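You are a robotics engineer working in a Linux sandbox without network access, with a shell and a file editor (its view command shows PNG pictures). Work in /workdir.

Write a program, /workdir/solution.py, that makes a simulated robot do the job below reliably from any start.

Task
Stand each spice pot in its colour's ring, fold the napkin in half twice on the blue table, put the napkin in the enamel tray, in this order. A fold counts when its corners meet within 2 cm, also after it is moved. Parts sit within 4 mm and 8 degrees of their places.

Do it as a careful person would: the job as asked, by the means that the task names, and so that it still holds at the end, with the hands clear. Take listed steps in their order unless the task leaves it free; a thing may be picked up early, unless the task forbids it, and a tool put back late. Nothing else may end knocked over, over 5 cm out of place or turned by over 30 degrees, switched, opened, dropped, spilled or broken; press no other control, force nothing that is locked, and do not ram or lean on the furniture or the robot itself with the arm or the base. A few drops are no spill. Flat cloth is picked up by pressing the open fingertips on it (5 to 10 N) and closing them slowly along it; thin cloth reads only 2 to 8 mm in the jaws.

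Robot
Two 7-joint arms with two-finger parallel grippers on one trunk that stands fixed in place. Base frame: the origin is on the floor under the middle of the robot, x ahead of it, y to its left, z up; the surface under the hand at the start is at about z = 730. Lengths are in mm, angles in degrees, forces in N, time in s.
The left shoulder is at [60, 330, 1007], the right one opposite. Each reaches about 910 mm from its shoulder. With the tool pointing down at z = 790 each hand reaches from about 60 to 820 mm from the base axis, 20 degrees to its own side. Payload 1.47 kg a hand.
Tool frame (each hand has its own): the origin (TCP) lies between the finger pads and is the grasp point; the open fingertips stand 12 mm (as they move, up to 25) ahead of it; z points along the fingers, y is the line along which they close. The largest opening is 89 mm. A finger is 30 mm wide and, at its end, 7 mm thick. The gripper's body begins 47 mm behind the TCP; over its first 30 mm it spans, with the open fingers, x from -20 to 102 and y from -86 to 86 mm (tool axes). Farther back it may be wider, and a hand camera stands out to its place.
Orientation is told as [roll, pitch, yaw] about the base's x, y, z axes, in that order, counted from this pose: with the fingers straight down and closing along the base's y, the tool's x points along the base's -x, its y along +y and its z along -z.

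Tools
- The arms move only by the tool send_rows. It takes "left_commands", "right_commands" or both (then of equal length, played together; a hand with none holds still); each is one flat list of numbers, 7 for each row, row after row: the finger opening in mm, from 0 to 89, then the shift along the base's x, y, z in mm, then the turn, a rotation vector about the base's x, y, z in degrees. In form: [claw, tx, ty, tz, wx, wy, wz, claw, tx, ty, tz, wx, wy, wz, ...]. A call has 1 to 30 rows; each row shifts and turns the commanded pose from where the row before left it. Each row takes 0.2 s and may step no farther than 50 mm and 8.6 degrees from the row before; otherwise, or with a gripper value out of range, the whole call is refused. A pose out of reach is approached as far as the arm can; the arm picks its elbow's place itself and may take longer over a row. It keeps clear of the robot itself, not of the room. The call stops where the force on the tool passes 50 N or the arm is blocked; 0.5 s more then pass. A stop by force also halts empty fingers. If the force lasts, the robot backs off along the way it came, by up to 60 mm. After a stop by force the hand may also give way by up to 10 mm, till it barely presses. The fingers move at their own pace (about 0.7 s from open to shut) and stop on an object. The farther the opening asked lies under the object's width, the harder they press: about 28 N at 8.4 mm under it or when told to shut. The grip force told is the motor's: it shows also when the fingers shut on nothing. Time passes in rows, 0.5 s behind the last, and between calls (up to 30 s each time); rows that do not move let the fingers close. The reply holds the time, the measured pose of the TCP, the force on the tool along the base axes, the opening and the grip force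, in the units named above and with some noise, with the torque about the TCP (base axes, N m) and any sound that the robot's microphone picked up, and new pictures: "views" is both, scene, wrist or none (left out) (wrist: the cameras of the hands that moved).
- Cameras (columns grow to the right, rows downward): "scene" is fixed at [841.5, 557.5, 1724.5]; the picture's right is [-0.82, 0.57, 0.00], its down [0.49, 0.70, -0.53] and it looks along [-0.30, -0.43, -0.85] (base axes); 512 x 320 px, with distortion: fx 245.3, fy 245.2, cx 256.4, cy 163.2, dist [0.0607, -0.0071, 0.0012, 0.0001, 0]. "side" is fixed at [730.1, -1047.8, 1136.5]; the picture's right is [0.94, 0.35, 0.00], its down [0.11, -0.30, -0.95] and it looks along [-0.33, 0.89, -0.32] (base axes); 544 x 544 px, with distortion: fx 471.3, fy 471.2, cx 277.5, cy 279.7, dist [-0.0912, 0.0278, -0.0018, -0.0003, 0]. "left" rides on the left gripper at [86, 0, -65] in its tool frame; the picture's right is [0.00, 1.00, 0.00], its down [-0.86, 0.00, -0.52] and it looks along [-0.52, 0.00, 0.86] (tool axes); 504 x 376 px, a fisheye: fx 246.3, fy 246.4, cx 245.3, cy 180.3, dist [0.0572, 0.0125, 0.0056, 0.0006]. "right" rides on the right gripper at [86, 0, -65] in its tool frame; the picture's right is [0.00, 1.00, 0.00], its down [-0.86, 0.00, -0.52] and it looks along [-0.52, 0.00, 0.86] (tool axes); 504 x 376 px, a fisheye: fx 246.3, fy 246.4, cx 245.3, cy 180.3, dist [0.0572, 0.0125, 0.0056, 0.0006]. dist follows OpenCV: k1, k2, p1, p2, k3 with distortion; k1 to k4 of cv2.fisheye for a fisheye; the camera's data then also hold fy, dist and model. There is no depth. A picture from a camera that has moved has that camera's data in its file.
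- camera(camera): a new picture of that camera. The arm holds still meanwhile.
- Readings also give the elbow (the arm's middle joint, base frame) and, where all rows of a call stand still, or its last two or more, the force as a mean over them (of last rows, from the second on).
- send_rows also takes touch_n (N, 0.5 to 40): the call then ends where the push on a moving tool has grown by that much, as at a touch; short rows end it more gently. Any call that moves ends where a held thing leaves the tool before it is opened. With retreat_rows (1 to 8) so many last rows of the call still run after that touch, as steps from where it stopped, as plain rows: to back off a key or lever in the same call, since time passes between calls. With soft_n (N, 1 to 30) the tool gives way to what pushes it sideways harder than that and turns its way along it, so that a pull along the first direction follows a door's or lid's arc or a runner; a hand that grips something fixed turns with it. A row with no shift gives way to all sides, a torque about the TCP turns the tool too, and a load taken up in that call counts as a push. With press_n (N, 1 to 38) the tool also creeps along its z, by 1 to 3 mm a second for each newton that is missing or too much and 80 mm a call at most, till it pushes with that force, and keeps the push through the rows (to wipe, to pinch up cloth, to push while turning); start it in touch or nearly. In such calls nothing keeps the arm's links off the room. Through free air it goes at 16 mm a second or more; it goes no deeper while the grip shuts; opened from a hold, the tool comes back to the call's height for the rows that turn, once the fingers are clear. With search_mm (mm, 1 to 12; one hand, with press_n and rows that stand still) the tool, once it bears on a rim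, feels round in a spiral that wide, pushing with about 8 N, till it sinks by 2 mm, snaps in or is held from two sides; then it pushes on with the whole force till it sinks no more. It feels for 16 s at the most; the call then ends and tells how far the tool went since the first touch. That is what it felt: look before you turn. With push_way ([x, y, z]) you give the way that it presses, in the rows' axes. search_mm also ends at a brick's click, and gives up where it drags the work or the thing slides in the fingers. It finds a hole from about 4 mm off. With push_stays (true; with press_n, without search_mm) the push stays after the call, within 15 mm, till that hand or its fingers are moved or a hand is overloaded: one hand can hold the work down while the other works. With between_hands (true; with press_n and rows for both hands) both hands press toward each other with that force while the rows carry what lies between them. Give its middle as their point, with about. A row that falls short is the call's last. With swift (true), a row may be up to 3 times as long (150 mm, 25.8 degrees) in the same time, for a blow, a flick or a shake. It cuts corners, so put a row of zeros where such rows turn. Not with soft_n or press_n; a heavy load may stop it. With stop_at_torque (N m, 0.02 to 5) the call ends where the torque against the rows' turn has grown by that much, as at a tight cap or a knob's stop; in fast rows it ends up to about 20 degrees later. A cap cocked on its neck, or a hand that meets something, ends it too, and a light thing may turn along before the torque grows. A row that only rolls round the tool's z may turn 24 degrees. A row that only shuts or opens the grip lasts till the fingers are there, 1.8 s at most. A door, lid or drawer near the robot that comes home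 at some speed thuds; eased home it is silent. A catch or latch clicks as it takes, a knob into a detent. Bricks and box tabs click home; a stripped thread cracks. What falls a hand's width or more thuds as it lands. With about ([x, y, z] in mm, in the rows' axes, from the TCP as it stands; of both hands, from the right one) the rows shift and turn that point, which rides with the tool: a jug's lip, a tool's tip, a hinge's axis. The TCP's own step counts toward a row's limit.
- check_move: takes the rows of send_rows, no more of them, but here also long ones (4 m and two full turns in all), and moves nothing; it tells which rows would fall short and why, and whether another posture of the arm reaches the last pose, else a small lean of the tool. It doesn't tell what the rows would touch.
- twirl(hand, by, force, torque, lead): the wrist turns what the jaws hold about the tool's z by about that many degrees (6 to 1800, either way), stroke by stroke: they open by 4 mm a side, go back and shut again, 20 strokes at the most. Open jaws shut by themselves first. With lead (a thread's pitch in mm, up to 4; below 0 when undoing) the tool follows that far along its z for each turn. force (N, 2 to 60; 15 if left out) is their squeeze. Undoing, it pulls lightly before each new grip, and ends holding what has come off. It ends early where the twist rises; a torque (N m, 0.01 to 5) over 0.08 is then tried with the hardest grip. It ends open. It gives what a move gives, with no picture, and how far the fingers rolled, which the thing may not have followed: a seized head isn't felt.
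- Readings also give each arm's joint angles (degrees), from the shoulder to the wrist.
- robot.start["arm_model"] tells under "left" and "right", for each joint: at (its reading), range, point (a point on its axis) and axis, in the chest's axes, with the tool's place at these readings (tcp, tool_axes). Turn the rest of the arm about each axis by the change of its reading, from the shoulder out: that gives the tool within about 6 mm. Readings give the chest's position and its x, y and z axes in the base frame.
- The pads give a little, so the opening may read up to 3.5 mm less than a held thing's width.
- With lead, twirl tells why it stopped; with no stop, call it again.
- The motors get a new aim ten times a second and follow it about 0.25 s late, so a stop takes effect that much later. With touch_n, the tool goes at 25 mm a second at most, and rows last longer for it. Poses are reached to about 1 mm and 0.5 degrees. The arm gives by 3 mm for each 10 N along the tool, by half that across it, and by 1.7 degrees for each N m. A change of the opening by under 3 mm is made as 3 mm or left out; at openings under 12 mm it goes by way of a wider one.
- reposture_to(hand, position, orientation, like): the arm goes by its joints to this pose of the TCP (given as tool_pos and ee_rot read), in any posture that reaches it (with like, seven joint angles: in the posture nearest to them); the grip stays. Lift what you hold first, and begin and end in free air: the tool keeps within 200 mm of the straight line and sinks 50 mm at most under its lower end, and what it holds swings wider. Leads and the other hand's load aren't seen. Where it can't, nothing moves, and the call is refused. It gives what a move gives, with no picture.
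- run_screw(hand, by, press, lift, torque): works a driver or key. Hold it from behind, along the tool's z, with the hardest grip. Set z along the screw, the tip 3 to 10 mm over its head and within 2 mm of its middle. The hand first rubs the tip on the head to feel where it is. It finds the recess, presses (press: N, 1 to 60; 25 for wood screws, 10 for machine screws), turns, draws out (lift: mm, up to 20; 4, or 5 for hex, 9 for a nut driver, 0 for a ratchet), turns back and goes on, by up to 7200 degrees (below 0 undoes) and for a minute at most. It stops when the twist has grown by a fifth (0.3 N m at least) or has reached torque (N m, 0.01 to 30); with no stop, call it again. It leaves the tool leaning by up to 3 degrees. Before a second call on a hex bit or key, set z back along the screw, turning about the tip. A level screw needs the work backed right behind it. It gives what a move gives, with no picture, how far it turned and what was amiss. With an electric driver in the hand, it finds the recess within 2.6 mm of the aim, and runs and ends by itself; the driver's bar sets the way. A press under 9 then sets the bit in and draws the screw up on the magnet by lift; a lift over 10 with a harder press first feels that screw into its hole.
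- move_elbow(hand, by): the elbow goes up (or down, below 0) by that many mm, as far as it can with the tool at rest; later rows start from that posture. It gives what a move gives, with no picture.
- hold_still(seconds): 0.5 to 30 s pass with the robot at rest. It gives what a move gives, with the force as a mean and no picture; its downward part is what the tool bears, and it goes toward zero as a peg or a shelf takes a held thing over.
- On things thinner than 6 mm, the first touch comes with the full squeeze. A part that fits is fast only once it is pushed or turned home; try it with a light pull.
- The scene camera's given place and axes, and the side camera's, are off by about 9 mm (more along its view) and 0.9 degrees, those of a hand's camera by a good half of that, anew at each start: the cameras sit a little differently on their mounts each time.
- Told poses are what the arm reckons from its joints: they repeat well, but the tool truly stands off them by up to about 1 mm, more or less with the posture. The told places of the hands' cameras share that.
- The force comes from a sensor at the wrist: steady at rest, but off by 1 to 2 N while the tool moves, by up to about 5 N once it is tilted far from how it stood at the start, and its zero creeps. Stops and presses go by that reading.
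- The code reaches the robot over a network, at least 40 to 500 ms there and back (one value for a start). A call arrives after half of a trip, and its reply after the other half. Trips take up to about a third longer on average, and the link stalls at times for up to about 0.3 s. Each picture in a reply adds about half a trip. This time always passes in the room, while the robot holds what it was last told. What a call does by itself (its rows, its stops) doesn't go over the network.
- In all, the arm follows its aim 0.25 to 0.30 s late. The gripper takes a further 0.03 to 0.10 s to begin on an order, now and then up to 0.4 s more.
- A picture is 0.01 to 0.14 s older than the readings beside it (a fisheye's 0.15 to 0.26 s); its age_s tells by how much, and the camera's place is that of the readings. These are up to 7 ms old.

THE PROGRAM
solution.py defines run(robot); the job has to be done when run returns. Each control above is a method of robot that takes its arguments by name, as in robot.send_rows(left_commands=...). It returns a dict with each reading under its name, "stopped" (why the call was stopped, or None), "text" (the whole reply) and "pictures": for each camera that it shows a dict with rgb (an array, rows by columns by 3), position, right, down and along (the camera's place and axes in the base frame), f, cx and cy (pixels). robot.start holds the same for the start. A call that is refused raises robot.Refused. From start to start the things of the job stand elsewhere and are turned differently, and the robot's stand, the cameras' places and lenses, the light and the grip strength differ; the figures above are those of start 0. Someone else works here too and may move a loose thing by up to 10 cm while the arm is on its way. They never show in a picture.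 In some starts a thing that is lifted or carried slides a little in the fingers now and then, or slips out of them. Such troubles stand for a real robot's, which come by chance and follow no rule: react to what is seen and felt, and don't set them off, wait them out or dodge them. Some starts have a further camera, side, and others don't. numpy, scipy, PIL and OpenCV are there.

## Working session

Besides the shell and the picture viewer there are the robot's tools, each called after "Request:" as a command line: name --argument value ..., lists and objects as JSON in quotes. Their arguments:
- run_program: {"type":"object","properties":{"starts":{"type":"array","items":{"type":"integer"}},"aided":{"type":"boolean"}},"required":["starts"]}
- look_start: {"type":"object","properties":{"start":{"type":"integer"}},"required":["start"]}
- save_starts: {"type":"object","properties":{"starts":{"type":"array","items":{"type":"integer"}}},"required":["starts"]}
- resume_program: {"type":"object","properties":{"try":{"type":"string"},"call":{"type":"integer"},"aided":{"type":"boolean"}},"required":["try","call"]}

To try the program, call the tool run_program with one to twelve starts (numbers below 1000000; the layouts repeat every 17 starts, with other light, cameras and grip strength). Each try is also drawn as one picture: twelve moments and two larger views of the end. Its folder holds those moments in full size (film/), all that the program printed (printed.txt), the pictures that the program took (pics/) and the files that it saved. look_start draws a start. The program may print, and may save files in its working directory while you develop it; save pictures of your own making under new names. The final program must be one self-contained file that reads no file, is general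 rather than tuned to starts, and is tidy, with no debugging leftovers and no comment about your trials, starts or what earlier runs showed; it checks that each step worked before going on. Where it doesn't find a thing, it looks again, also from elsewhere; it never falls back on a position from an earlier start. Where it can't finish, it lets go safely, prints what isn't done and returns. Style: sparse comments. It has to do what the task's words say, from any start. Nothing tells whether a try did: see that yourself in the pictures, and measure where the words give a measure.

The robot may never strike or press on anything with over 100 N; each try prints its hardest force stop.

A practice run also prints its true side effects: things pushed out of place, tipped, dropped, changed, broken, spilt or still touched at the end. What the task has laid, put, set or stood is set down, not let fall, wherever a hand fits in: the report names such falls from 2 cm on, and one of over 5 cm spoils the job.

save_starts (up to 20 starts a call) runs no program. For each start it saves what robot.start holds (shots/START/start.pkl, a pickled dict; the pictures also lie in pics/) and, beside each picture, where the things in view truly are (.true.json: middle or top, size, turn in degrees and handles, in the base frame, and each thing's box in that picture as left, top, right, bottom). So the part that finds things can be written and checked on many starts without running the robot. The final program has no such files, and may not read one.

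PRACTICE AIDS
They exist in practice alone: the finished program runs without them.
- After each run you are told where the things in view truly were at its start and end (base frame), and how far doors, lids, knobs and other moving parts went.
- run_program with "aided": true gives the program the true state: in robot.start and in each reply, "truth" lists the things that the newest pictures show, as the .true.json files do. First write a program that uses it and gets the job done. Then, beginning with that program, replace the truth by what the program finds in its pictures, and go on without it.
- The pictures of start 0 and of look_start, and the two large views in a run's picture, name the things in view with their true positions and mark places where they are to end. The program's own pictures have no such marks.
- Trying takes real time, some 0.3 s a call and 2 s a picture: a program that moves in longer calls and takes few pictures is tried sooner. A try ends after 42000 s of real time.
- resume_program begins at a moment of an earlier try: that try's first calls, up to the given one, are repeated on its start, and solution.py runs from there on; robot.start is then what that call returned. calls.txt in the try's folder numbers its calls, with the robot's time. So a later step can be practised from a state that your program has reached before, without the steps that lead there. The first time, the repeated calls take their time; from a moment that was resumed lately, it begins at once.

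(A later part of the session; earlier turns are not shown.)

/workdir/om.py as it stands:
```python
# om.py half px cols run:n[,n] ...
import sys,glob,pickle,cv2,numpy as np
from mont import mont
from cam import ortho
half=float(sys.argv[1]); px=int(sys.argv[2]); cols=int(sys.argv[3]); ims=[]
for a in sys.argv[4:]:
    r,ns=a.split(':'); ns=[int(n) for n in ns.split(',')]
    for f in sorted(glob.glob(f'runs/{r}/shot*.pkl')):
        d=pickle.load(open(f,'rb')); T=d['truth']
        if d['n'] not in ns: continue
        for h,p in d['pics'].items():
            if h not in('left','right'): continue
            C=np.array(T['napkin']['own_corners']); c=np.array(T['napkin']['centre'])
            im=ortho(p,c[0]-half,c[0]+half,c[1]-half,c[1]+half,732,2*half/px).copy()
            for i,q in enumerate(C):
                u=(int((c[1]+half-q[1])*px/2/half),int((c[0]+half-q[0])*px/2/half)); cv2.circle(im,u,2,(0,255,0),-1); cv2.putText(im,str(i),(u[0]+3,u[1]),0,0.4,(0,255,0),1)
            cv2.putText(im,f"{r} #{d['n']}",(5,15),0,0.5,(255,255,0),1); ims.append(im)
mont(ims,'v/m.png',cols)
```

```bash
cd /workdir && cat m7_job.py m8_run.py cloth_driver.py build.py
```

```text
NEAR_LEFT, FAR_LEFT, FAR_RIGHT, NEAR_RIGHT = range(4)
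MEET, PATIENCE = 20, 1100
SIGNS = np.array([[1, -1], [-1, -1], [-1, 1], [1, 1]])


class Linen:
    """Takes the napkin from the tray, spreads and folds it near the table's edge, and puts it back."""

    def __init__(self, rig, eyes, stand):
        self.rig, self.eyes, self.cloth, self.stand = rig, eyes, Cloth(rig), stand[:2]
        self.tray = self.home = None
        self.done, self.side = 0, -1

    def look(self, spot, distance=440):
        """A view of this spot; a near one is from straight above."""
        self.rig.rest("right")
        self.rig.rise(["left"])
        if self.rig.claw["left"] != OPEN:
            self.rig.grip(["left"], OPEN)
        slant, tilt = (26, 0) if distance > 380 else (15, 15)
        return self.eyes.look("left", at(spot, TABLE), distance, -self.rig.bearing("left", spot), slant, tilt)

    def survey(self):
        """Finds the table's edges and the tray, and chooses where to work."""
        eyes = self.eyes
        for view in filter(None, (self.look(spot, 400) for spot in [(380, 50), (380, 420), (580, 300)])):
            eyes.chart(view)
        labels, _ = ndi.label(ndi.binary_opening(eyes.bare, iterations=2))
        top = eyes.places[labels == 1 + np.bincount(labels.ravel())[1:].argmax()]
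        self.edge, self.left = np.sort(top[:, 0])[60] + 5, np.sort(top[:, 1])[-40] - 5
        clear = STAND + 35 + NAPKIN / 2
        if self.stand[1] + clear > 175:
            self.push_stand(40)
        middle = max(self.stand[1] + clear, min(35, self.left - 485))
        self.centre = np.array([max(250, self.edge + 25) + NAPKIN / 2, middle])
        self.see_tray(Tray([580, 290], -90))
        print("   ## plan", self.edge, self.left, self.centre)

    def push_stand(self, by):
        """Makes room: eases the spice stand to the right with two fingertips."""
        rig, start = self.rig, self.stand + [0, STAND + 20]
        poses = [tips(start - [0, s], TABLE + z, 90, 50, 8, -90) for s, z in ((0, 130), (0, 30), (0, 4), (by + 9, 4), (by, 4), (by, 130))]
        if rig.swing("left", *poses[0][:2]) and rig.move({"left": poses[1:3]}, touch_n=4):
            rig.move({"left": poses[3:]}, step=8)
            self.stand = self.stand - [0, by]

    def see_tray(self, guess):
        for shift in ([0, 0], [-120, 0], [100, 100], [0, -180]):
            view = self.look(guess.centre + shift, 400)
            if found := view and find_tray(view, guess, 210):
                self.tray = found
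                print("   ## tray", found.centre, found.angle)
                return view
        raise Trouble("the tray was not found")

    def take_tray(self):
        """The left hand takes the tray by a wall."""
        rig = self.rig
        for _ in range(5):
            guess = self.tray
            rig.rise(["left"])
            need(rig.swing("left", *guess.handle(RIM + 150)[:2]), "the hand could not get over the tray")
            self.tray = find_tray(self.eyes.view("left"), guess, 110)
            if self.tray is None:
                self.see_tray(guess)
            elif norm(self.tray.centre - guess.centre) < 25:
                print("   ## tray", self.tray.centre, self.tray.angle)
                if rig.move({"left": [self.tray.handle(RIM + 46, 24)]}) and rig.move({"left": [self.tray.handle(RIM + 14)]}, touch_n=6):
                    rig.grip(["left"], 0)
                    if 1.5 < rig.gap("left") < 9:
                        return
                rig.grip(["left"], 24)
                rig.rise(["left"])
                rig.grip(["left"], OPEN)
        raise Trouble("the fingers did not get round the tray's wall")

    def slide_tray(self, end):
        """Slides the tray to `end`, turning it well clear of the table's edges; gives a view of it there."""
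        rig = self.rig
        for _ in range(4):
            self.take_tray()
            self.home, tray = self.home or self.tray, self.tray
            path = [end]
            if abs(end.angle - tray.angle) > 25:
                x, y = (tray.centre + end.centre) / 2
                path.insert(0, Tray([max(x, self.edge + 180), min(y, self.left - 170)], (tray.angle + end.angle) / 2 - 10))
            rig.move({"left": [pose.handle(RIM + 14.5) for pose in path]}, step=20)
            axes = rig.axes("left")
            angle = tray.angle + wrap(heading(axes[:, 0]) - 90 - tray.angle)
            rig.grip(["left"], 24)
            view = self.see_tray(Tray(rig.place("left")[:2] + TRAY * way(angle), angle))
            if norm(self.tray.centre - end.centre) < 12 and abs(self.tray.angle - end.angle) < 6:
                return view
        raise Trouble("the tray did not follow the hand")

    def on_table(self, places):
        return ((places[..., 0] > self.edge + 6) & (places[..., 1] < self.left - 6) & (self.tray.inset(places) < -3)
                & (np.linalg.norm(places - self.stand, axis=-1) > STAND + 8))

    def see_napkin(self, spot=None, distance=440):
        """The napkin as it lies on the table, or None."""
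        spot = self.centre if spot is None else spot
        for _ in range(3):
            view = self.look(spot, distance)
            napkin = view and find_napkin(view, spot, 300, self.on_table)
            if not napkin or napkin.whole:
                break
            spot = napkin.middle
        print("   ## napkin", napkin and (round(napkin.area, 2), napkin.whole, napkin.corners().round().astype(int).tolist()))
        return napkin

    def lift_out(self):
        """Brings the tray near, takes the napkin by its near corners and draws it out onto the table."""
        cloth = self.cloth
        view = self.slide_tray(Tray([self.edge + 140, min(max(385, self.centre[1] + 280), 430, self.left - 175)], -180))
        tray = self.tray
        napkin = find_napkin(view, tray.centre, 150, lambda places: tray.inset(places) > -5, TRAY_FLOOR + 2, 0.5)
        need(napkin, "the napkin was not found")
        axes = np.array([way(tray.angle), way(tray.angle - 90)])
        corners = [axes @ (napkin.extreme([1, SIDE[h]] @ axes) - tray.centre) for h in HANDS]
        print("   ## in tray", np.array(corners).round().tolist(), napkin.area)
        spots = [tray.centre + [min(u - 31, 77), SIDE[h] * np.clip(SIDE[h] * v - 14, 66, 92)] @ axes for h, (u, v) in zip(HANDS, corners)]
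        cloth.pinch(spots, [-axes[0]] * 2, 42, TRAY_FLOOR + 1, lean=3, force=9)
        middle, span = cloth.middle(), cloth.span()
        cloth.carry([(middle, TABLE + 85, 90)], span, 45)
        cloth.carry([(middle + [20, -40], TABLE + 250, 90), (middle + [30, -140], TABLE + 330, 90)], span + 50 * (napkin.area > 0.33), 45)
        end = np.array([self.centre[0] + 145, max(min(self.centre[1], tray.centre[1] - TRAY - 175), self.stand[1] + STAND + 192)])
        cloth.drop_edge(end, OUT, cloth.lay(end, OUT, 300))
        self.side = -1

    def best_edge(self, napkin, side):
        """The two corners to lift next, the left first: the napkin's own if they show, and rather those on this `side` along x."""
        choices = []
        for (score, left), (other, right) in permutations(napkin.points(), 2):
            skew, inward = abs(wrap(heading(left - right) - 90)), across(unit(right - left))
            inward *= np.sign(inward @ (napkin.middle - left))
            if skew < 60 and 150 < norm(left - right) < NAPKIN + 12:
                beyond = max(((left - napkin.outline) @ inward).max() - 25, 0)
                choices.append((score + other + 0.5 * (inward[0] * side < 0) - skew / 90 - beyond / 100, left, right, inward))
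        need(choices, "no edge of the napkin could be taken")
        return max(choices, key=lambda choice: choice[0])[1:]

    def lay_again(self, napkin):
        """Lifts the napkin by one edge and lays it out."""
        cloth = self.cloth
        *corners, inward = self.best_edge(napkin, self.side)
        spots, closings = zip(*(napkin.hold(corner, inward) for corner in corners))
        print("   ## edge", np.array(corners).round().tolist(), np.array(spots).round().tolist(), [round(heading(c)) for c in closings])
        cloth.pinch(spots, closings)
        side, angle, middle, span = -np.sign(inward[0]), heading(spots[0] - spots[1]), cloth.middle(), cloth.span() - 10
        end = self.centre + [130 if side > 0 else -117, 0]
        cloth.carry([(middle, TABLE + 50, angle), ((middle + end - [side * 309, 0]) / 2, TABLE + 200, (angle + 90) / 2)], span, 45)
        cloth.smooth_edge(end, side, cloth.lay(end, side * OUT, 294))
        self.side = -side

    def spread(self):
        """Leaves the napkin flat and square to the table, and the tray out of its way."""
        for _ in range(9):
            napkin, clear = self.see_napkin(), self.centre[1] + NAPKIN / 2 + TRAY + 45
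            if not napkin:
                self.lift_out()
            elif self.tray.centre[1] < clear - 8:
                self.slide_tray(Tray([self.edge + 140, clear + 5], -180))
            elif napkin.flat() and np.abs(np.abs(napkin.corners() - self.centre) - NAPKIN / 2).max() < 45:
                return napkin
            else:
                self.lay_again(napkin)
        raise Trouble("the napkin could not be spread out")

    def inward(self, corners, k):
        """The two square ways into the napkin from corner k: along x, then along y."""
        ahead = unit(corners[FAR_LEFT] + corners[FAR_RIGHT] - corners[NEAR_LEFT] - corners[NEAR_RIGHT])
        ahead = unit(ahead + across(unit(corners[NEAR_RIGHT] + corners[FAR_RIGHT] - corners[NEAR_LEFT] - corners[FAR_LEFT])))
        return np.array([ahead, across(ahead)]) * SIGNS[k][:, None]

    def see_hems(self, napkin):
        """Notes for each corner of the flat napkin how far from its two edges the first stripes lie."""
        corners, even, votes = napkin.corners(), NAPKIN % PITCH / 2, 0
        for k, corner in enumerate(corners):
            inward = self.inward(corners, k)
            hems = [d @ (napkin.stripes(corner + 42 * inward.sum(0), heading(d))[2] - corner) for d in inward]
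            votes += SIGNS[k] * wrap(np.array(hems) - even, PITCH)
        print("   ## hems", votes / 4)
        self.hems = even + STRIPE / 2 * SIGNS * np.sign(votes)

    def parting(self, napkin, k, hems):
        return napkin.parting(self.inward(napkin.corners(), k), hems)

    def see_lag(self, inward):
        """While the turned edge is held low: how far short of the corner ahead the left hand's corner would fall."""
        view, tip = self.eyes.view("left"), self.cloth.fingertips("left")
        below = find_napkin(view, tip - 50 * inward[1], 65, lambda p: self.on_table(p) & ((tip - p) @ inward[1] > 10), least=50)
        above = find_napkin(view, tip + [-30, 100] @ inward, 110, lambda p: self.on_table(p) & ((p - tip) @ inward[1] > 10), TABLE + 7, least=500)
        if not (below and above):
            return np.array([0, -25])  # the fingers hide that corner
        corner, stripe = below.extreme(-inward.sum(0)), above.stripes(tip + [8, 30] @ inward, heading(inward[1]), 10)[2]
        short = inward @ (tip - corner) - [MARGIN - 2, DEEP]
        rough = (short[1] + 2 * ((above.outline - corner) @ inward[1]).max() - NAPKIN - 26) / 2
        short[1] = rough + wrap(inward[1] @ (stripe - corner) - self.hems[NEAR_LEFT, 1] - rough, PITCH)
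        print("   ## lag", corner, inward @ (tip - corner), short, round(rough))
        return short

    def slack(self, napkin):
        """How far each corner of the flat napkin must be drawn for it to lie square and without puckers."""
        corners, shifts = napkin.corners(), np.zeros((4, 2))
        ahead, left = axes = self.inward(corners, NEAR_RIGHT)
        places = corners @ left
        shifts[:, 1] = (places.max() + places.min()) / 2 - SIGNS[:, 1] * (NAPKIN / 2 + 1) - places
        for side in ([NEAR_LEFT, FAR_LEFT], [NEAR_RIGHT, FAR_RIGHT]):
            middle = corners[side].mean(0) + 14 * SIGNS[side[0], 1] * left
            off = wrap(ahead @ (napkin.stripes(middle, heading(ahead))[2] - middle) + NAPKIN / 2 - self.hems[side[0], 0], PITCH)
            shifts[side, 0] = -SIGNS[side, 0] * np.clip(NAPKIN / 2 - 3 - np.abs((corners[side] - middle) @ ahead - off), 0, 20)
        return shifts @ axes

    def square_up(self, napkin):
        self.see_hems(napkin)
        for leeway in (8, 13):
            for ends in ([NEAR_LEFT, NEAR_RIGHT], [FAR_LEFT, FAR_RIGHT]):
                corners, shifts = napkin.corners(), self.slack(napkin)[ends]
                print("   ## shifts", shifts.round().astype(int).tolist())
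                if np.abs(shifts).max() > leeway:
                    self.cloth.stretch(corners[ends], self.inward(corners, ends[0])[0], shifts)
                    napkin = self.see_napkin()
                    need(napkin and napkin.flat(), "the napkin does not lie flat")
        return napkin

    def fold_once(self):
        corners = self.square_up(self.spread()).corners()
        self.cloth.double([corners[:2].mean(0), corners[2:].mean(0)], self.centre - [140, 0], -OUT)
        self.side = 1

    def see_half(self):
        napkin = self.see_napkin(self.centre - [55, 0], 360)
        print("   ## half", napkin and napkin.sides())
        self.insist(napkin and np.abs(napkin.sides() - [168, 340] * 2).max() < 20
                    and max(self.parting(napkin, k, self.hems[k]) for k in (FAR_LEFT, FAR_RIGHT)) < MEET,
                    "the first fold's corners do not meet")
        return napkin

    def insist(self, good, what):
        """Unless all is good, the folding begins anew."""
        self.done *= bool(good)
        need(good, what)

    def quartered(self, napkin, k):
        """Whether the napkin is folded twice with its corners together at the outline's corner k."""
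        print("   ## quarter", napkin.sides())
        return (130 < napkin.sides().min() and napkin.sides().max() < 190
                and self.parting(napkin, k, self.hems[NEAR_LEFT, ::1 if k == FAR_RIGHT else -1]) < MEET)

    def fold_again(self):
        cloth, napkin = self.cloth, self.see_half()
        corners = napkin.corners()
        back, left = inward = self.inward(corners, FAR_RIGHT)
        span = cloth.raise_edge(corners[FAR_LEFT] + np.outer([0, 166], back))
        landing, path = corners[FAR_RIGHT] + [MARGIN + 5 + span / 2, FLAP] @ inward, []
        for _ in range(4):
            arc = cloth.arc(landing, heading(-back))
            cloth.carry(path + arc, span)
            short = self.see_lag(inward)
            if np.abs(short).max() < 4:
                break
            landing, path = landing - np.clip(0.85 * short, -25, 25) @ inward, arc[3::-1]
        cloth.sweep_edge(-left, span)
        napkin = self.see_napkin(landing + 30 * left, 260)
        self.insist(napkin and self.quartered(napkin, FAR_RIGHT), "the second fold's corners do not meet")
        self.tip = napkin.corners()[NEAR_LEFT]

    def see_tip(self):
        """Notes where the folded napkin's closed corner is; gives the way it points."""
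        view = self.look(self.tip, 400)
        napkin = view and find_napkin(view, self.tip, 270, lambda p: self.on_table(p) | (self.tray.inset(p) > -4), TABLE + 4, 0.5)
        need(napkin, "the napkin was not found")
        corners = napkin.corners()
        k = np.linalg.norm(corners - self.tip, axis=1).argmin()
        self.tip = corners[k]
        return heading(corners[k] - corners[k - 2])

    def put_in(self):
        if self.tray.inset(self.tip) < 65 and (self.tip - self.tray.centre) @ way(COURSE) < 0:
            self.slide_tray(Tray(self.tip + 275 * way(COURSE), COURSE - 225))
        out = self.see_tip()
        try:
            self.cloth.drag_in(self.tip, out, self.tray)
        finally:
            if self.rig.place("left")[2] < RIM + 50:
                self.tip = self.cloth.fingertips("left") + 15 * way(COURSE)

    def set_down(self):
        """Leaves the hands empty and clear; a napkin that still hangs from one is laid on the table first."""
        rig = self.rig
        holders = [h for h in HANDS if self.cloth.holds([h]) and rig.place(h)[2] > TABLE + 130][:1]
        for hand in sorted(HANDS, key=lambda h: h in holders):
            if hand in holders:
                rig.rest(HANDS[hand == "left"])
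                self.cloth.lay_alone(hand, self.centre)
            elif self.cloth.holds([hand]):
                rig.go(hand, at(rig.place(hand), min(rig.place(hand)[2], TABLE + 40)), touch_n=3)
            rig.grip([hand], max(rig.claw[hand], 35))
            rig.rise([hand])

    def check(self):
        self.see_tray(self.tray)
        view = self.look(self.tray.centre, 260)
        napkin = view and find_napkin(view, self.tray.centre, 200, lambda places: self.tray.inset(places) > -60, TRAY_FLOOR + 4, 0.5)
        self.insist(napkin and self.tray.inset(napkin.outline).min() > -5, "the napkin does not lie within the tray")
        self.insist(self.quartered(napkin, NEAR_RIGHT), "the napkin's corners have drifted apart in the tray")

    def fold_and_put_away(self):
        self.survey()
        steps, end = [self.fold_once, self.fold_again, self.put_in, self.check], self.rig.state["t"] + PATIENCE
        while self.done < len(steps):
            try:
                steps[self.done]()
                self.done += 1
            except Trouble as trouble:
                print("Trouble:", trouble)
                self.set_down()
                need(self.rig.state["t"] < end, f"the napkin is not folded in the tray: {trouble}")

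    def return_tray(self):
        if self.home:
            self.slide_tray(self.home)
def run(robot):
    rig, undone = Rig(robot), []
    eyes = Eyes(rig)
    spices = Spices(rig, eyes)

    def attempt(step):
        try:
            step()
            return True
        except (Trouble, robot.Refused) as trouble:
            undone.append(str(trouble))
            return False

    if attempt(spices.calibrate):
        standing = attempt(spices.stand_pots)
        linen = Linen(rig, eyes, spices.stand)
        attempt(linen.fold_and_put_away)
        attempt(linen.return_tray)
        if standing:
            attempt(spices.check)
    else:
        undone.append("neither the pots nor the napkin were touched")
    for hand in HANDS:
        rig.rest(hand)
    print("Not done: " + "; ".join(undone) if undone else "Done.")
import sys,os,traceback; sys.path.insert(0,'/workdir')
import spy
from spy import *
def watch(S,force):
    P=[(0,3),(1,3),(2,3)]
    def after(name,pairs):
        f=getattr(Linen,name)
        def g(*a,**k):
            try: return f(*a,**k)
            finally: S.offs(pairs,name) if pairs else S.nap()
        setattr(Linen,name,g)
    after('see_napkin',None); after('spread',[(1,0),(2,3)]); after('square_up',[(1,0),(2,3)]); after('see_half',[(1,0),(2,3)]); after('quartered',P); after('return_tray',P)
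    q=Linen.quartered
    def qq(s,n,k):
        r=q(s,n,k)
        if k in force: force.remove(k); return False
        return r
    Linen.quartered=qq
def run(robot):
    S=Spy(robot); n=int(os.getcwd().split('start')[-1]); watch(S,{5:[FAR_RIGHT],6:[NEAR_RIGHT]}.get(n//100,[]))
    if n<1000: Spices.stand_pots=Spices.check=lambda s:None
    try: spy.run(S)
    except Exception: print('   ## Error',traceback.format_exc())
import glob,re
parts=[re.sub(r'^ *print\("   ## .*\n','',open(f).read(),flags=re.M).strip('\n') for f in sorted(glob.glob('m[0-9]_*.py'))]
open('solution.py','w').write('\n\n\n'.join(parts)+'\n')
```

```bash
cd /workdir && cat m1_motion.py m2_sight.py
```

```text
from itertools import permutations

import numpy as np
import cv2
from scipy import ndimage as ndi
from scipy.optimize import least_squares, linear_sum_assignment
from scipy.spatial.transform import Rotation

HANDS = ("left", "right")
SIDE = {"left": 1, "right": -1}
DOWN = np.diag([-1.0, 1.0, -1.0])
UP = np.array([0.0, 0.0, 1.0])
STILL = [0] * 6
OPEN = 88
TABLE = 730
HIGH = TABLE + 160


class Trouble(Exception):
    pass


def norm(v):
    return float(np.linalg.norm(v))


def unit(v):
    return np.asarray(v, float) / (norm(v) + 1e-9)


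def heading(v):
    return float(np.degrees(np.arctan2(v[1], v[0])))


def way(angle):
    return np.array([np.cos(np.radians(angle)), np.sin(np.radians(angle))])


def across(v):
    return np.array([-v[1], v[0]])


def wrap(angle, period=360):
    return (angle + period / 2) % period - period / 2


def at(xy, z):
    return np.array([xy[0], xy[1], z], float)


def turn(vector):
    return Rotation.from_rotvec(vector, degrees=True).as_matrix()


def facing(angle, lean=0.0, toward=None):
    """Tool pointing down, its camera on the side `angle`, its fingertips leaning out `toward`."""
    toward = angle if toward is None else toward
    return turn(-lean * at(across(way(toward)), 0)) @ turn((angle + 180) * UP) @ DOWN


def reach_of_tips(opening):
    return float(np.interp(opening, [0, 20, 40, 60, 75, 89], [25, 26, 24.8, 21.7, 17.6, 12.5]))


def tips(xy, z, angle, opening=0, lean=0.0, toward=None):
    """Place, axes and opening of a hand whose fingertips stand at xy, z."""
    R = facing(angle, lean, toward)
    return at(xy, z) - R[:, 2] * reach_of_tips(opening), R, opening


def row(pose, goal):
    """The row that leads from one (place, axes, opening) to another."""
    return [goal[2], *(goal[0] - pose[0]), *Rotation.from_matrix(goal[1] @ pose[1].T).as_rotvec(degrees=True)]


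def need(done, what):
    if not done:
        raise Trouble(what)


class Arm:
    def __init__(self, model, start):
        axes, chest = np.array(start["chest axes"], float), np.array(start["chest position"], float)
        self.zero, self.range = np.array(model["at"], float), np.array(model["range"], float)
        self.points = np.array(model["point"]) @ axes + chest
        self.axes = np.array([unit(a) for a in np.array(model["axis"]) @ axes])
        self.tcp = np.array(model["tcp"]) @ axes + chest
        self.tool = (np.array(model["tool_axes"]) @ axes).T
        self.shoulder = self.points[1]

    def forward(self, q):
        R, t, points, axes = np.eye(3), np.zeros(3), [], []
        for point, axis, angle in zip(self.points, self.axes, q - self.zero):
            points.append(R @ point + t)
            axes.append(R @ axis)
            Q = cv2.Rodrigues(axes[-1] * np.radians(angle))[0]
            R, t = Q @ R, Q @ (t - points[-1]) + points[-1]
        return R @ self.tcp + t, R @ self.tool, np.array(points), np.array(axes)

    def posture(self, p, R, wrist=25, elbow=0):
        """Joint angles for this pose, or None: the last joint near `wrist`, the elbow `elbow` mm out to the left."""
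        out = p - self.shoulder
        side = at(across(unit(out[:2])), 0)
        q = np.array([heading(out) * np.sign(self.axes[0, 2]), 10, 0, 100, 0, 70, 0.0])
        if elbow:
            q[:3] += [-60, 25, 60]
        _, now, _, axes = self.forward(q)
        q[6] = Rotation.from_matrix(R @ now.T).as_rotvec(degrees=True) @ axes[6]
        for _ in range(40):
            x, now, points, axes = self.forward(q)
            if elbow:
                off, slope = elbow - (points[3] - self.shoulder) @ side, np.cross(axes[:3], points[3] - points[:3]) @ side
            else:
                off, slope = -200 * np.radians(q[2]), [0, 0, 200]
            error = np.r_[p - x, 200 * Rotation.from_matrix(R @ now.T).as_rotvec(), off]
            if norm(error) < 1:
                q[6] = wrap(q[6] - wrist) + wrist
                return q
            J = np.vstack([np.cross(axes, x - points).T, 200 * axes.T, np.r_[slope, 0, 0, 0, 0]])
            dq = np.degrees(J.T @ np.linalg.solve(J @ J.T + 200 * np.eye(7), error))
            q += dq * min(1, 20 / np.abs(dq).max())
            q[:6] = np.clip(q[:6], self.range[:6, 0] + 3, self.range[:6, 1] - 3)
            q[3] = max(q[3], 28)
        return None

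    def reaches(self, p, R):
        q = self.posture(p, R, wrist=0)
        return q is not None and abs(q[6]) < 165


class Rig:
    def __init__(self, robot):
        self.robot, self.state = robot, robot.start
        self.arm = {h: Arm(robot.start["arm_model"][h], robot.start) for h in HANDS}
        self.claw = {h: OPEN if self.gap(h) > 80 else self.gap(h) * (self.gap(h) > 15) for h in HANDS}

    def place(self, hand):
        return np.array(self.state[hand + "_tool_pos"], float)

    def axes(self, hand):
        return Rotation.from_euler("xyz", self.state[hand + "_ee_rot"], degrees=True).as_matrix() @ DOWN

    def gap(self, hand):
        return self.state[hand + "_finger_gap"]

    def force(self, hand):
        return np.array(self.state[hand + "_contact_force"], float)

    def joints(self, hand):
        return np.array(self.state[hand + "_joint angles"], float)

    def rows(self, rows, **options):
        """Plays rows; tells whether they all ran."""
        for hand, table in rows.items():
            table = np.array(table, float).reshape(-1, 7)
            self.claw[hand] = table[-1, 0]
            options[hand + "_commands"] = table.ravel().tolist()
        self.state = self.robot.send_rows(**options)
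        return not self.state["stopped"] and "out of reach" not in self.state["text"]

    def move(self, paths, step=45, **options):
        """Each hand runs through its list of (place, axes, opening); what is left out stays."""
        now = {h: (self.place(h), self.axes(h), self.claw[h]) for h in paths}
        rows = {h: [] for h in paths}
        for goals in zip(*paths.values()):
            legs = {}
            for hand, goal in zip(paths, goals):
                goal = [a if b is None else b for a, b in zip(now[hand], [*goal, None, None])]
                spin = Rotation.from_matrix(goal[1] @ now[hand][1].T).as_rotvec(degrees=True)
                legs[hand] = np.r_[np.asarray(goal[0], float) - now[hand][0], spin]
                now[hand] = goal
            n = int(np.ceil(max(max(norm(d[:3]) / step, norm(d[3:]) / 8, 1) for d in legs.values())))
            for hand, leg in legs.items():
                rows[hand] += [[now[hand][2], *(leg / n)]] * n
        count = len(next(iter(rows.values())))
        return all(self.rows({h: r[k:k + 30] for h, r in rows.items()}, **options) for k in range(0, count, 30))

    def go(self, hand, place=None, axes=None, opening=None, **options):
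        return self.move({hand: [(place, axes, opening)]}, **options)

    def grip(self, hands, opening, **options):
        return self.rows({h: [[opening, 0, 0, 0, 0, 0, 0]] * 2 for h in hands}, **options)

    def swing(self, hand, place, axes, **manner):
        """Through free air to a pose, with the elbow up and the wrist unwound."""
        place = np.asarray(place, float)
        q = self.arm[hand].posture(place, axes, **manner)
        if q is None:
            return False
        q[6] = np.clip(q[6], -172, 172)
        rot = Rotation.from_matrix(axes @ DOWN).as_euler("xyz", degrees=True)
        try:
            self.state = self.robot.reposture_to(
                hand=hand, position=place.tolist(), orientation=rot.tolist(), like=q.tolist())
        except self.robot.Refused:
            return False
        return not self.state["stopped"] and norm(self.place(hand) - place) < 8

    def fly(self, hand, place, axes):
        """Up, over and down to a pose."""
        for z in (HIGH, HIGH + 130):
            self.rise([hand], z)
            if self.swing(hand, at(place, max(place[2], HIGH)), axes):
                return place[2] >= HIGH or self.go(hand, place)
        return False

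    def flies(self, hand, place, axes):
        return all(self.arm[hand].reaches(at(place, z), axes) for z in {max(place[2], HIGH), place[2]})

    def bearing(self, hand, xy):
        return heading(xy[:2] - self.arm[hand].shoulder[:2])

    def reaching(self, hand, xy, z, angle, opening=0):
        """Like tips, but leaning where the upright tool would be too far from the shoulder or too near."""
        out = xy - self.arm[hand].shoulder[:2]
        upright = np.clip(norm(out), 190, np.interp(z, [735, 875, 1035, 1100], [705, 690, 640, 605]))
        return tips(xy, z, angle, opening, np.clip((norm(out) - upright) / 3.3, -20, 40), heading(out))

    def rise(self, hands, z=880):
        low = [h for h in hands if self.place(h)[2] < z - 5]
        return not low or self.move({h: [(at(self.place(h), z),)] for h in low})

    def rest(self, hand):
        """Out of the other hand's way."""
        goal = np.array([330, SIDE[hand] * 400, 1000.0])
        if norm(self.place(hand) - goal) > 30:
            self.rise([hand])
            if not self.swing(hand, goal, facing(SIDE[hand] * 90)):
                self.go(hand, goal)
# Tints are log(red / green), log(blue / green) and half the log of the brightness, all against the blue table's.
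COLOURS = {"purple": (0.6, 0.55, 0), "black": (0.16, -0.02, -0.35), "blue": (-0.2, 0.42, -0.1),
           "green": (-0.48, -0.5, -0.15), "red": (1.05, -0.09, -0.15), "orange": (0.71, -0.66, -0.05),
           "white": (0.18, -0.1, 0.25), "yellow": (0.36, -1.0, 0)}
GROUNDS = {"table": (0, 0, 0), "shade": (0, 0, -0.17), "teal": (-0.45, -0.12, -0.1), "wood": (0.45, -0.22, -0.35)}
NAMES = [*COLOURS, *GROUNDS]
CAMERA = np.array([86.0, 0, -65])


def circle(count):
    return way(np.arange(count) * 360 / count).T


def nearest_tint(tints, weights=1):
    """For each tint, the index into NAMES of the colour or ground that it is most like."""
    return np.argmin([(((tints - np.float32(t)) * weights) ** 2).sum(-1) for t in (*COLOURS.values(), *GROUNDS.values())], 0)


def sample(image, pixels):
    """The image at these (column, row) places."""
    flat = np.float32(pixels).reshape(-1, 2)
    grid = np.resize(flat, (len(flat) // 1000 + 1, 1000, 2))
    values = cv2.remap(image, grid, None, cv2.INTER_LINEAR, borderMode=cv2.BORDER_REPLICATE)
    return values.reshape(-1, *image.shape[2:])[:len(flat)].reshape(pixels.shape[:-1] + image.shape[2:])


class View:
    """A hand camera's picture. `mount` corrects the camera's told place and axes."""

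    def __init__(self, picture, mount, gap):
        self.picture, self.image = picture, picture["rgb"].astype(np.float32)
        self.focal, self.centre = np.array([picture["f"], picture["fy"]]), np.array([picture["cx"], picture["cy"]])
        self.angles = np.linspace(0, np.pi, 1000)
        self.radii = self.angles * np.polyval([*picture["dist"][::-1], 1], self.angles ** 2)
        self.told = np.array([picture[k] for k in ("right", "down", "along")], float).T
        self.names = None
        self.aim(np.zeros(6))
        self.clear = self.unhidden(gap)
        self.aim(mount)
        light = np.log(cv2.GaussianBlur(self.image, (0, 0), 0.8) + 8)
        tint = np.dstack([light[..., 0] - light[..., 1], light[..., 2] - light[..., 1], light.mean(-1) / 2])
        blue = (self.clear > 0) & (abs(tint[..., 0] + 0.22) < 0.16) & (abs(tint[..., 1] - 0.18) < 0.12)
        self.tint = tint - np.median(tint[blue | ~blue.any()], 0)

    def aim(self, mount):
        self.place, self.axes = self.picture["position"] + self.told @ mount[:3], self.told @ turn(mount[3:])

    def unhidden(self, gap):
        """1 where the picture shows neither the open gripper nor the lens's rim."""
        rows, columns = np.indices(self.image.shape[:2])
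        clear = np.uint8((np.hypot(columns - self.centre[0], rows - self.centre[1]) < 1.17 * self.focal[0]) & (rows < 325))
        tool = self.told @ np.array([[0, 1, 0], [-0.857, 0, -0.515], [-0.515, 0, 0.857]])
        for side in (-1, 1) * (gap > 16):
            outline = [(gap / 2 - 4, reach_of_tips(gap) + 4), (gap / 2 + 13, reach_of_tips(gap) + 4), (gap / 2 - 8, -47),
                       (gap / 2 + 32, -25), (95, -47)]
            corners = [[x, side * y, z] for x in (-20, 20) for y, z in outline] - CAMERA
            cv2.fillConvexPoly(clear, cv2.convexHull(np.int32(self.pixels(self.place + corners @ tool.T))), 0)
        clear[[0, -1]] = clear[:, [0, -1]] = 0
        return clear.astype(np.float32)

    def pixels(self, points):
        local = (points - self.place) @ self.axes
        aside = np.hypot(local[..., 0], local[..., 1]) + 1e-9
        radius = np.interp(np.arctan2(aside, local[..., 2]), self.angles, self.radii)
        return local[..., :2] * (radius / aside)[..., None] * self.focal + self.centre

    def ground(self, pixels, z):
        """Where these pixels' rays meet the height z."""
        flat = (pixels - self.centre) / self.focal
        radius = np.hypot(flat[..., 0], flat[..., 1])[..., None] + 1e-9
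        angle = np.interp(radius, self.radii, self.angles)
        rays = np.concatenate([flat * np.sin(angle) / radius, np.cos(angle)], -1) @ self.axes.T
        return self.place[:2] + rays[..., :2] * (z - self.place[2]) / np.minimum(rays[..., 2:], -0.05)

    def read(self, image, places, z):
        """What an image of this view shows at these places of the height z."""
        return sample(image, self.pixels(np.concatenate([places, np.full_like(places[..., :1], z, float)], -1)))

    def sees(self, places, z):
        return self.read(self.clear, places, z) > 0.99

    def paint(self, colour):
        """1 where the picture is nearer to this colour than to any other."""
        if self.names is None:
            self.names = nearest_tint(self.tint)
        return (self.names == NAMES.index(colour)) * self.clear

    def snap(self, points, normals, reach=2.5):
        """The shift that lays these outline points on the picture's edges."""
        steps, shift = np.arange(-reach, reach + 0.1, 0.25), np.zeros(2)
        smooth = cv2.GaussianBlur(self.image, (0, 0), 0.7)
        for _ in range(2):
            lines = points[:, None] + shift + normals[:, None] * steps[:, None]
            slope = np.linalg.norm(sample(smooth, lines + 0.7 * normals[:, None]) - sample(smooth, lines - 0.7 * normals[:, None]), axis=-1)
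            peak = np.maximum(slope - 0.6 * slope.max(1, keepdims=True), 1e-6)
            offset, weight = peak @ steps / peak.sum(1), np.minimum(slope.max(1) / 15, 1) * sample(self.clear, points)
            shift += least_squares(lambda s: np.r_[weight * (normals @ s - offset), 0.1 * s], [0, 0], loss="cauchy", f_scale=0.5).x
        return shift


def grid(reach, step):
    line = np.arange(-(reach // step), reach // step + 1) * step
    return np.stack(np.meshgrid(line, line, indexing="ij"), -1)


def spot_filter(radius, width, step):
    """Averages over a ring; over a disc if `radius` is 0."""
    kernel = np.float32(abs(np.linalg.norm(grid(radius + width + step, step), axis=-1) - radius) <= width)
    return kernel / kernel.sum()


class Eyes:
    """The hands' cameras, and a map of where they have seen the bare table."""

    def __init__(self, rig):
        self.rig, self.mount = rig, {h: np.zeros(6) for h in HANDS}
        self.places = grid(900, 5)[70:-70] + [650, -50]
        self.bare, self.seen = np.zeros((2, *self.places.shape[:2]), bool)

    def view(self, hand):
        return View(self.rig.robot.camera(camera=hand)["pictures"][hand], self.mount[hand], self.rig.gap(hand))

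    def look(self, hand, target, distance, twist=0, slant=19, tilt=0):
        """A view of `target`, which lies `slant` degrees off the fingers' line; None if the hand cannot get there."""
        rig, out = self.rig, self.rig.bearing(hand, target)
        offset = CAMERA + distance * np.array([-np.sin(np.radians(slant)), 0, np.cos(np.radians(slant))])
        for lean in (0, 10, -10, 20, 30, -20, 40, 50, 60):
            axes = facing(out + twist, lean, out) @ turn([0, tilt, 0])
            place = target - axes @ offset
            if place[2] > TABLE + 125 and rig.flies(hand, place, axes):
                return self.view(hand) if rig.fly(hand, place, axes) else None
        return None

    def chart(self, view):
        tint = view.read(view.tint, self.places, TABLE)
        near = np.linalg.norm(self.places - view.place[:2], axis=-1) < 1.4 * (view.place[2] - TABLE)
        seen = near & view.sees(self.places, TABLE)
        self.seen |= seen
        self.bare |= seen & (np.hypot(tint[..., 0], tint[..., 1]) < 0.1) & (abs(tint[..., 2]) < 0.25)

    def room(self, places, small=0):
        """How far these places are from anything but bare table and things under `small` across."""
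        blocked = ~self.bare
        if small:
            blocked = cv2.morphologyEx(np.uint8(blocked), cv2.MORPH_OPEN, np.uint8(spot_filter(0, small / 2, 5) > 0)) > 0
        room = np.float32(5 * ndi.distance_transform_edt(~blocked))
        return sample(room, ((places - self.places[0, 0]) / 5)[..., ::-1])
```

```bash
cd /workdir && cat m5_linen.py; cat c2.sh cl.sh q1.sh; cat spy.py
```

```text
NAPKIN, PITCH, STRIPE = 340, 40, 10
TRAY, RIM, TRAY_FLOOR = 118, TABLE + 24, TABLE + 4


class Tray:
    """Its middle, and the heading from the wall that the left hand takes toward that middle."""

    def __init__(self, centre, angle):
        self.centre, self.angle = np.asarray(centre, float), angle

    def toward(self, direction):
        return way(heading(direction) - wrap(heading(direction) - self.angle, 90))

    def handle(self, z, opening=None):
        return at(self.centre - (TRAY - 1.5) * way(self.angle), z), facing(self.angle + 90), opening

    def inset(self, places):
        """How far inside the walls these places lie."""
        return TRAY - np.abs((places - self.centre) @ np.array([way(self.angle), way(self.angle + 90)]).T).max(-1)

    def rim(self):
        """Points on the straight parts of the rim's outer edge, and their outward normals."""
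        normals = np.repeat(way(self.angle + 90 * np.arange(4)).T, 11, 0)
        return self.centre + TRAY * normals + np.tile(np.linspace(-95, 95, 11), 4)[:, None] * across(normals.T).T, normals


def find_tray(view, guess, reach):
    """The tray within `reach` of the guess, or None."""
    places = guess.centre + grid(reach + 180, 3)
    tint, seen = view.read(view.tint, places, RIM), view.sees(places, RIM)
    warmth = tint[..., 0] - tint[..., 1]
    pale = np.float32(np.where(seen, (warmth > 0.2) & (warmth < 0.55), 0.5))
    best, offsets = (0, None), grid(175, 3)
    for angle in guess.angle + np.arange(-45, 45, 3):
        inset = Tray([0, 0], angle).inset(offsets)
        bands = [np.float32(abs(inset - depth) < 4) for depth in (5, -6)]
        fit = np.prod([cv2.filter2D(m, -1, band / band.sum())[60:-60, 60:-60] for m, band in zip((pale, 1 - pale), bands)], 0)
        if fit.max() > best[0]:
            best = fit.max(), Tray(places[60:-60, 60:-60].reshape(-1, 2)[fit.argmax()], angle)
    print("   ## tray fit", round(float(best[0]), 2))
    return settle_tray(view, best[1]) if best[0] > 0.45 else None


def settle_tray(view, tray):
    steps = np.arange(-6, 6.1, 0.5)
    for _ in range(2):
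        points, normals = tray.rim()
        tint = view.read(view.tint, points[:, None] + normals[:, None] * steps[:, None], RIM)
        warm = np.clip((tint[..., 0] - tint[..., 1] - 0.1) / 0.2, 0, 1)
        edges = points + normals * (12 * warm.mean(1) - 6)[:, None]
        clear = np.maximum(warm[:, 0] - warm[:, -1], 0) * view.sees(points, RIM)
        start = np.r_[tray.centre, tray.angle, 0]
        misses = lambda p: np.r_[(Tray(p[:2], p[2]).inset(edges) - p[3]) * clear, (p - start) * [0.1, 0.1, 0.1, 2]]
        pose = least_squares(misses, start, loss="cauchy").x
        tray = Tray(pose[:2], pose[2])
    return tray


def find_napkin(view, middle, reach, allowed, z=TABLE + 2, warmth=0.24, least=2000):
    """The napkin at the `allowed` places round `middle`, as if it lay at the height z; or None."""
    places = middle + grid(reach, 1)
    tint, seen = view.read(view.tint, places, z), view.sees(places, z)
    possible = seen & allowed(places) & (abs(tint[..., 1] + 0.1) < 0.3)
    red = ndi.binary_opening(possible & (tint[..., 0] > 0.58), iterations=2)
    cloth = possible & (tint[..., 0] - tint[..., 1] > warmth) & (ndi.distance_transform_edt(~red) < 32)
    cloth |= ndi.binary_closing(red, iterations=7)
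    labels, _ = ndi.label(ndi.binary_opening(cloth, iterations=2))
    counts = np.bincount(labels[red], minlength=2)[1:]
    return Napkin(places, tint[..., 0], ndi.binary_fill_holes(labels == 1 + counts.argmax()), seen) if counts.max() > least else None


class Napkin:
    """What a view shows of the napkin, on a grid of millimetres."""

    def __init__(self, places, red, mask, seen):
        self.places, self.red, self.mask = places, red, mask
        self.area, self.middle = mask.sum() / NAPKIN ** 2, places[mask].mean(0)
        self.whole = ndi.binary_erosion(seen, iterations=3)[mask].all()
        line = max(cv2.findContours(np.uint8(mask), cv2.RETR_EXTERNAL, cv2.CHAIN_APPROX_NONE)[0], key=len)[:, 0]
        self.outline = places[line[:, 1], line[:, 0]]

    def covers(self, places):
        return sample(np.float32(self.mask), (places - self.places[0, 0])[..., ::-1])

    def extreme(self, direction):
        reach = self.outline @ unit(direction)
        return np.average(self.outline, 0, np.exp(reach - reach.max())) + 2.5 * unit(direction)

    def corners(self):
        """Near left, far left, far right, near right."""
        angle = wrap(cv2.minAreaRect(np.float32(self.outline))[2], 90)
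        return np.array([self.extreme(way(angle + a)) for a in (135, 45, -45, -135)])

    def stripes(self, spot, angle, spread=20):
        """Clarity and wave vector of the stripes round `spot` that follow each other about along `angle`, and a point on one."""
        near = self.mask & (np.linalg.norm(self.places - spot, axis=-1) < 48)
        offsets, red = (self.places[near] - spot)[::3], self.red[near][::3]
        weights = np.exp(-(offsets ** 2).sum(1) / (2 * 26 ** 2))
        white = np.average(red, 0, weights) - red
        waves = np.array([way(angle + a) / pitch for a in range(-spread, spread + 1, 2) for pitch in range(PITCH - 5, PITCH + 3)])
        sums = np.exp(2j * np.pi * waves @ offsets.T) @ (weights * white) / np.sqrt(weights @ white ** 2 * weights.sum())
        k = np.abs(sums).argmax()
        return abs(sums[k]), waves[k], spot + waves[k] * np.angle(sums[k]) / (2 * np.pi * waves[k] @ waves[k])

    def parting(self, inward, hems):
        """How far lower layers stand out beyond the top layer's corner, from which both ways `inward` lead.

        The top layer's checks are followed into the corner; `hems` say how far from its edges the first stripes lie."""
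        tip = self.extreme(-inward.sum(0))
        spot, rim = tip + 62 * inward.sum(0), self.outline[np.linalg.norm(self.outline - tip, axis=1) < 30]
        near = ndi.binary_erosion(self.mask, iterations=2) & (np.linalg.norm(self.places - tip, axis=-1) < 125)
        places, red = self.places[near][::5], self.red[near][::5]
        red = np.interp(red, np.percentile(red, [15, 85]), [0, 1])
        _, waves, points = map(np.array, zip(*(self.stripes(spot, heading(d)) for d in inward)))

        def weave(places, bend):
            a, b = ((places - spot) / 45).T
            return (PITCH * (places @ waves.T - (waves * points).sum(1)) + hems
                    + np.stack([a ** 0, a, b, a * a, a * b, b * b], -1) @ bend.reshape(6, 2))

        def misfit(bend):
            beside = np.abs(wrap(weave(places, bend) - hems, PITCH)) - STRIPE / 2 - 0.7
            return (0.5 + 0.5 * np.tanh(beside / 2.5)).prod(1) - red

        bend = np.zeros(12)
        for margin in (38, 28, 18, 10, 4, 4):
            bend[:2] -= PITCH * np.round((weave(rim, bend).min(0) + 12) / PITCH)
            used = (weave(places, bend).min(1) > margin) & (weave(places, bend).max(1) < 76 + margin)
            bend = least_squares(lambda b: np.r_[misfit(b)[used], 0.3 * b[2:]], bend).x
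        wrong = used & (np.abs(misfit(bend)) > 0.5)
        broken = max((wrong & border).sum() / max((used & border).sum(), 1) for border in weave(places, bend).T < 38)
        print("   ## parting", -weave(rim, bend).min(0), round(100 * broken))
        return PITCH if broken > 0.07 else norm(np.minimum(weave(rim, bend).min(0), 0))

    def sides(self):
        """Left, far, right, near."""
        corners = self.corners()
        return np.linalg.norm(corners - np.roll(corners, -1, 0), axis=1)

    def flat(self):
        return self.area > 0.92 and self.sides().min() > NAPKIN - 28

    def points(self):
        """The outline's sharp points, each with how much it looks like one of the napkin's own corners."""
        found, patch = [], grid(40, 4).reshape(-1, 2)
        patch = patch[np.linalg.norm(patch, axis=1) < 42]
        tips = [self.extreme(d) for d in circle(36)]
        for point in sorted(tips, key=lambda p: self.covers(p + patch).mean()):
            if all(norm(point - other) > 60 for _, other in found):
                cloth = self.covers(point + patch)
                inward = unit(cloth @ patch)
                sides = [self.stripes(point + 45 * inward, heading(inward) + a, 30) for a in (-45, 45)]
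                wedge = np.all([patch @ wave > 0 for _, wave, _ in sides], 0)
                overlap = (wedge * cloth).sum() / np.maximum(wedge, cloth).sum()
                found.append((overlap * min(sides[0][0], sides[1][0], 0.38) / 0.38, point))
        return found

    def hold(self, corner, inward):
        """The place and closing direction nearest to a corner at which both fingers stand on the cloth."""
        spots, choices = corner + grid(66, 2).reshape(-1, 2), []
        for twist in (0, -12, 12, -25, 25, -40, 40):
            closing = way(heading(inward) + twist)
            fingers = [[side * depth * closing + w * across(closing) for depth in (23, 31) for w in (-10, 0, 10)] for side in (-1, 1)]
            cover = self.covers(spots[:, None] + np.reshape(fingers, (-1, 2))).mean(1)
            cost = np.linalg.norm(spots - corner, axis=1) + abs(twist) / 4 + 150 * (1 - cover)
            choices.append((cost.min(), spots[cost.argmin()], closing))
        return min(choices, key=lambda choice: choice[0])[1:]
./cl.sh "## (offs (sq|see|quart|ret)|lag|parting|edge|Err|TROUBLE)|Trouble|Error|REFUSED|one[.:]" $1 | sed 's/array//g; s/offs //; s/^lag \[[^]]*\] /lag/; s/^edge.*/edge/; s/\.[0-9]\([] ]\)/\1/g; s/\[ /[/g; s/parting /p/' | awk '/^==/{print ""} {printf "%s; ",$0}'
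n=${2:-$(./last.sh | sed 's/_start.*//; s/.*runs.//')}; for d in runs/${n}_start*; do echo "== ${d##*/}"; grep -E "${1:-## (napkin|hems|stack|true #|offs|Err|TROUBLE)|Trouble|Error|REFUSED|>}" $d/log.txt | sed 's/   ## //; s/np.float64//g; s/, /,/g; s/  */ /g' | cut -c1-150; done
# q1.sh run k : k-th quartered view of each start
args=""; for d in runs/$1_start*; do n=$(grep "offs quartered" $d/log.txt | sed -n "$2p" | sed 's/.*#\([0-9]*\) \[\[.*/\1/'); [ -n "$n" ] && args="$args ${d##*/}:$n"; done; python3 om.py 125 330 4 $args
import sys,time,glob,json,numpy as np
src=''.join(open(f).read()+'\n\n' for f in sorted(glob.glob('/workdir/m[0-9]_*.py')))
exec(compile(src,'lib','exec'))
np.set_printoptions(precision=1,suppress=True,linewidth=200)
class Spy:
    def __init__(s,robot,path='log.txt'):
        s.r=robot; s.start=robot.start; s.Refused=robot.Refused; s.T={}; s.take(robot.start); sys.stdout=open(path,'w',buffering=1); s.n=0; s.t0=time.time(); s.k=0; s.watch=False; s.joints=False
    def take(s,r):
        for t in r.get('truth',[]): s.T[t['name']]=t
    def __getattr__(s,name):
        f=getattr(s.r,name)
        def call(**kw):
            t=time.time(); s.n+=1
            if s.watch and name=='send_rows': kw['views']='scene'
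            try: r=f(**kw)
            except s.Refused as e: print(s.n,name,'REFUSED',str(e)[:200]); raise
            s.take(r)
            if r.get('pictures') and s.T and kw.get('views')!='scene':
                s.k+=1; import pickle; pickle.dump({'pics':r['pictures'],'truth':dict(s.T),'n':s.n},open(f'shot{s.k:03d}.pkl','wb'))
            if 'left_tool_pos' in r:
                hs=[h for h in('left','right') if h+'_commands' in kw or kw.get('hand')==h]
                o=' '.join(f'{k}={v}' for k,v in kw.items() if k in('press_n','touch_n','search_mm'))
                print(s.n,name[:4],o,f"{time.time()-t:.0f}s t{r['t']:.0f}",(r['stopped'] or '')[:60],*[f"|{h[0]} {np.round(r[h+'_tool_pos']).astype(int)} y{r[h+'_ee_rot'][2]:.0f} F{np.round(r[h+'_contact_force']).astype(int)} gap{r[h+'_finger_gap']} g{r[h+'_gripper_force']:.0f}"+(f" T{np.round(np.array(r[h+'_wrist_torque'])*1000).astype(int)}" if name=='send_rows' else '')+(f" q{np.round(r[h+'_joint angles']).astype(int)} e{r[h+'_elbow'][1]:.0f}" if name!='send_rows' or s.joints else '') for h in hs])
                for l in r['text'].split('\n'):
                    if not l.startswith(('stopped in','t:','left_','right_','chest','left joints','right joints')): print('     >',l[:200])
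                if s.watch and name=='send_rows': print('      W',np.array(s.T['napkin']['own_corners']).astype(int).tolist())
            else: print(s.n,name,kw)
            return r
        return call
    def nap(s,tag=''):
        t=s.T['napkin']; C=np.array(t['own_corners']); D=np.linalg.norm(C[:,None]-C,axis=2)
        print('   NAP',tag,f'#{s.n}',C.astype(int).tolist(),t['lies_open'],t['top_z'],'d',[int(D[a,b]) for a,b in((0,1),(1,2),(2,3),(3,0),(0,2),(1,3))]); return C
    def offs(s,pairs,tag=''):
        C=np.array(s.T['napkin']['own_corners']); print('   ## offs',tag,f'#{s.n}',[(C[a]-C[b]).round().astype(int).tolist() for a,b in pairs],'max',round(np.linalg.norm(C[:,None]-C,axis=2).max()))
def variant(vs):
    k=int(open('/workdir/q.txt').read()); open('/workdir/q.txt','w').write(str(k+1)); v=vs[k%len(vs)]; print('   ## variant',v); return v
def shot(g,c,z=1060):
    g.rest('right'); g.rise(['left']); g.grip(['left'],88); a=0 if c[0]<480 else 130
    if not g.swing('left',at(np.array(c)+way(a)*150,z),facing(a)): print('   ## look failed')
    return g.robot.camera(camera='left')['pictures']['left']
def ttray(S):
    t=S.T['linen tray']; return Tray(t['top'][:2],t['yaw']-360*(t['yaw']>90))
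```

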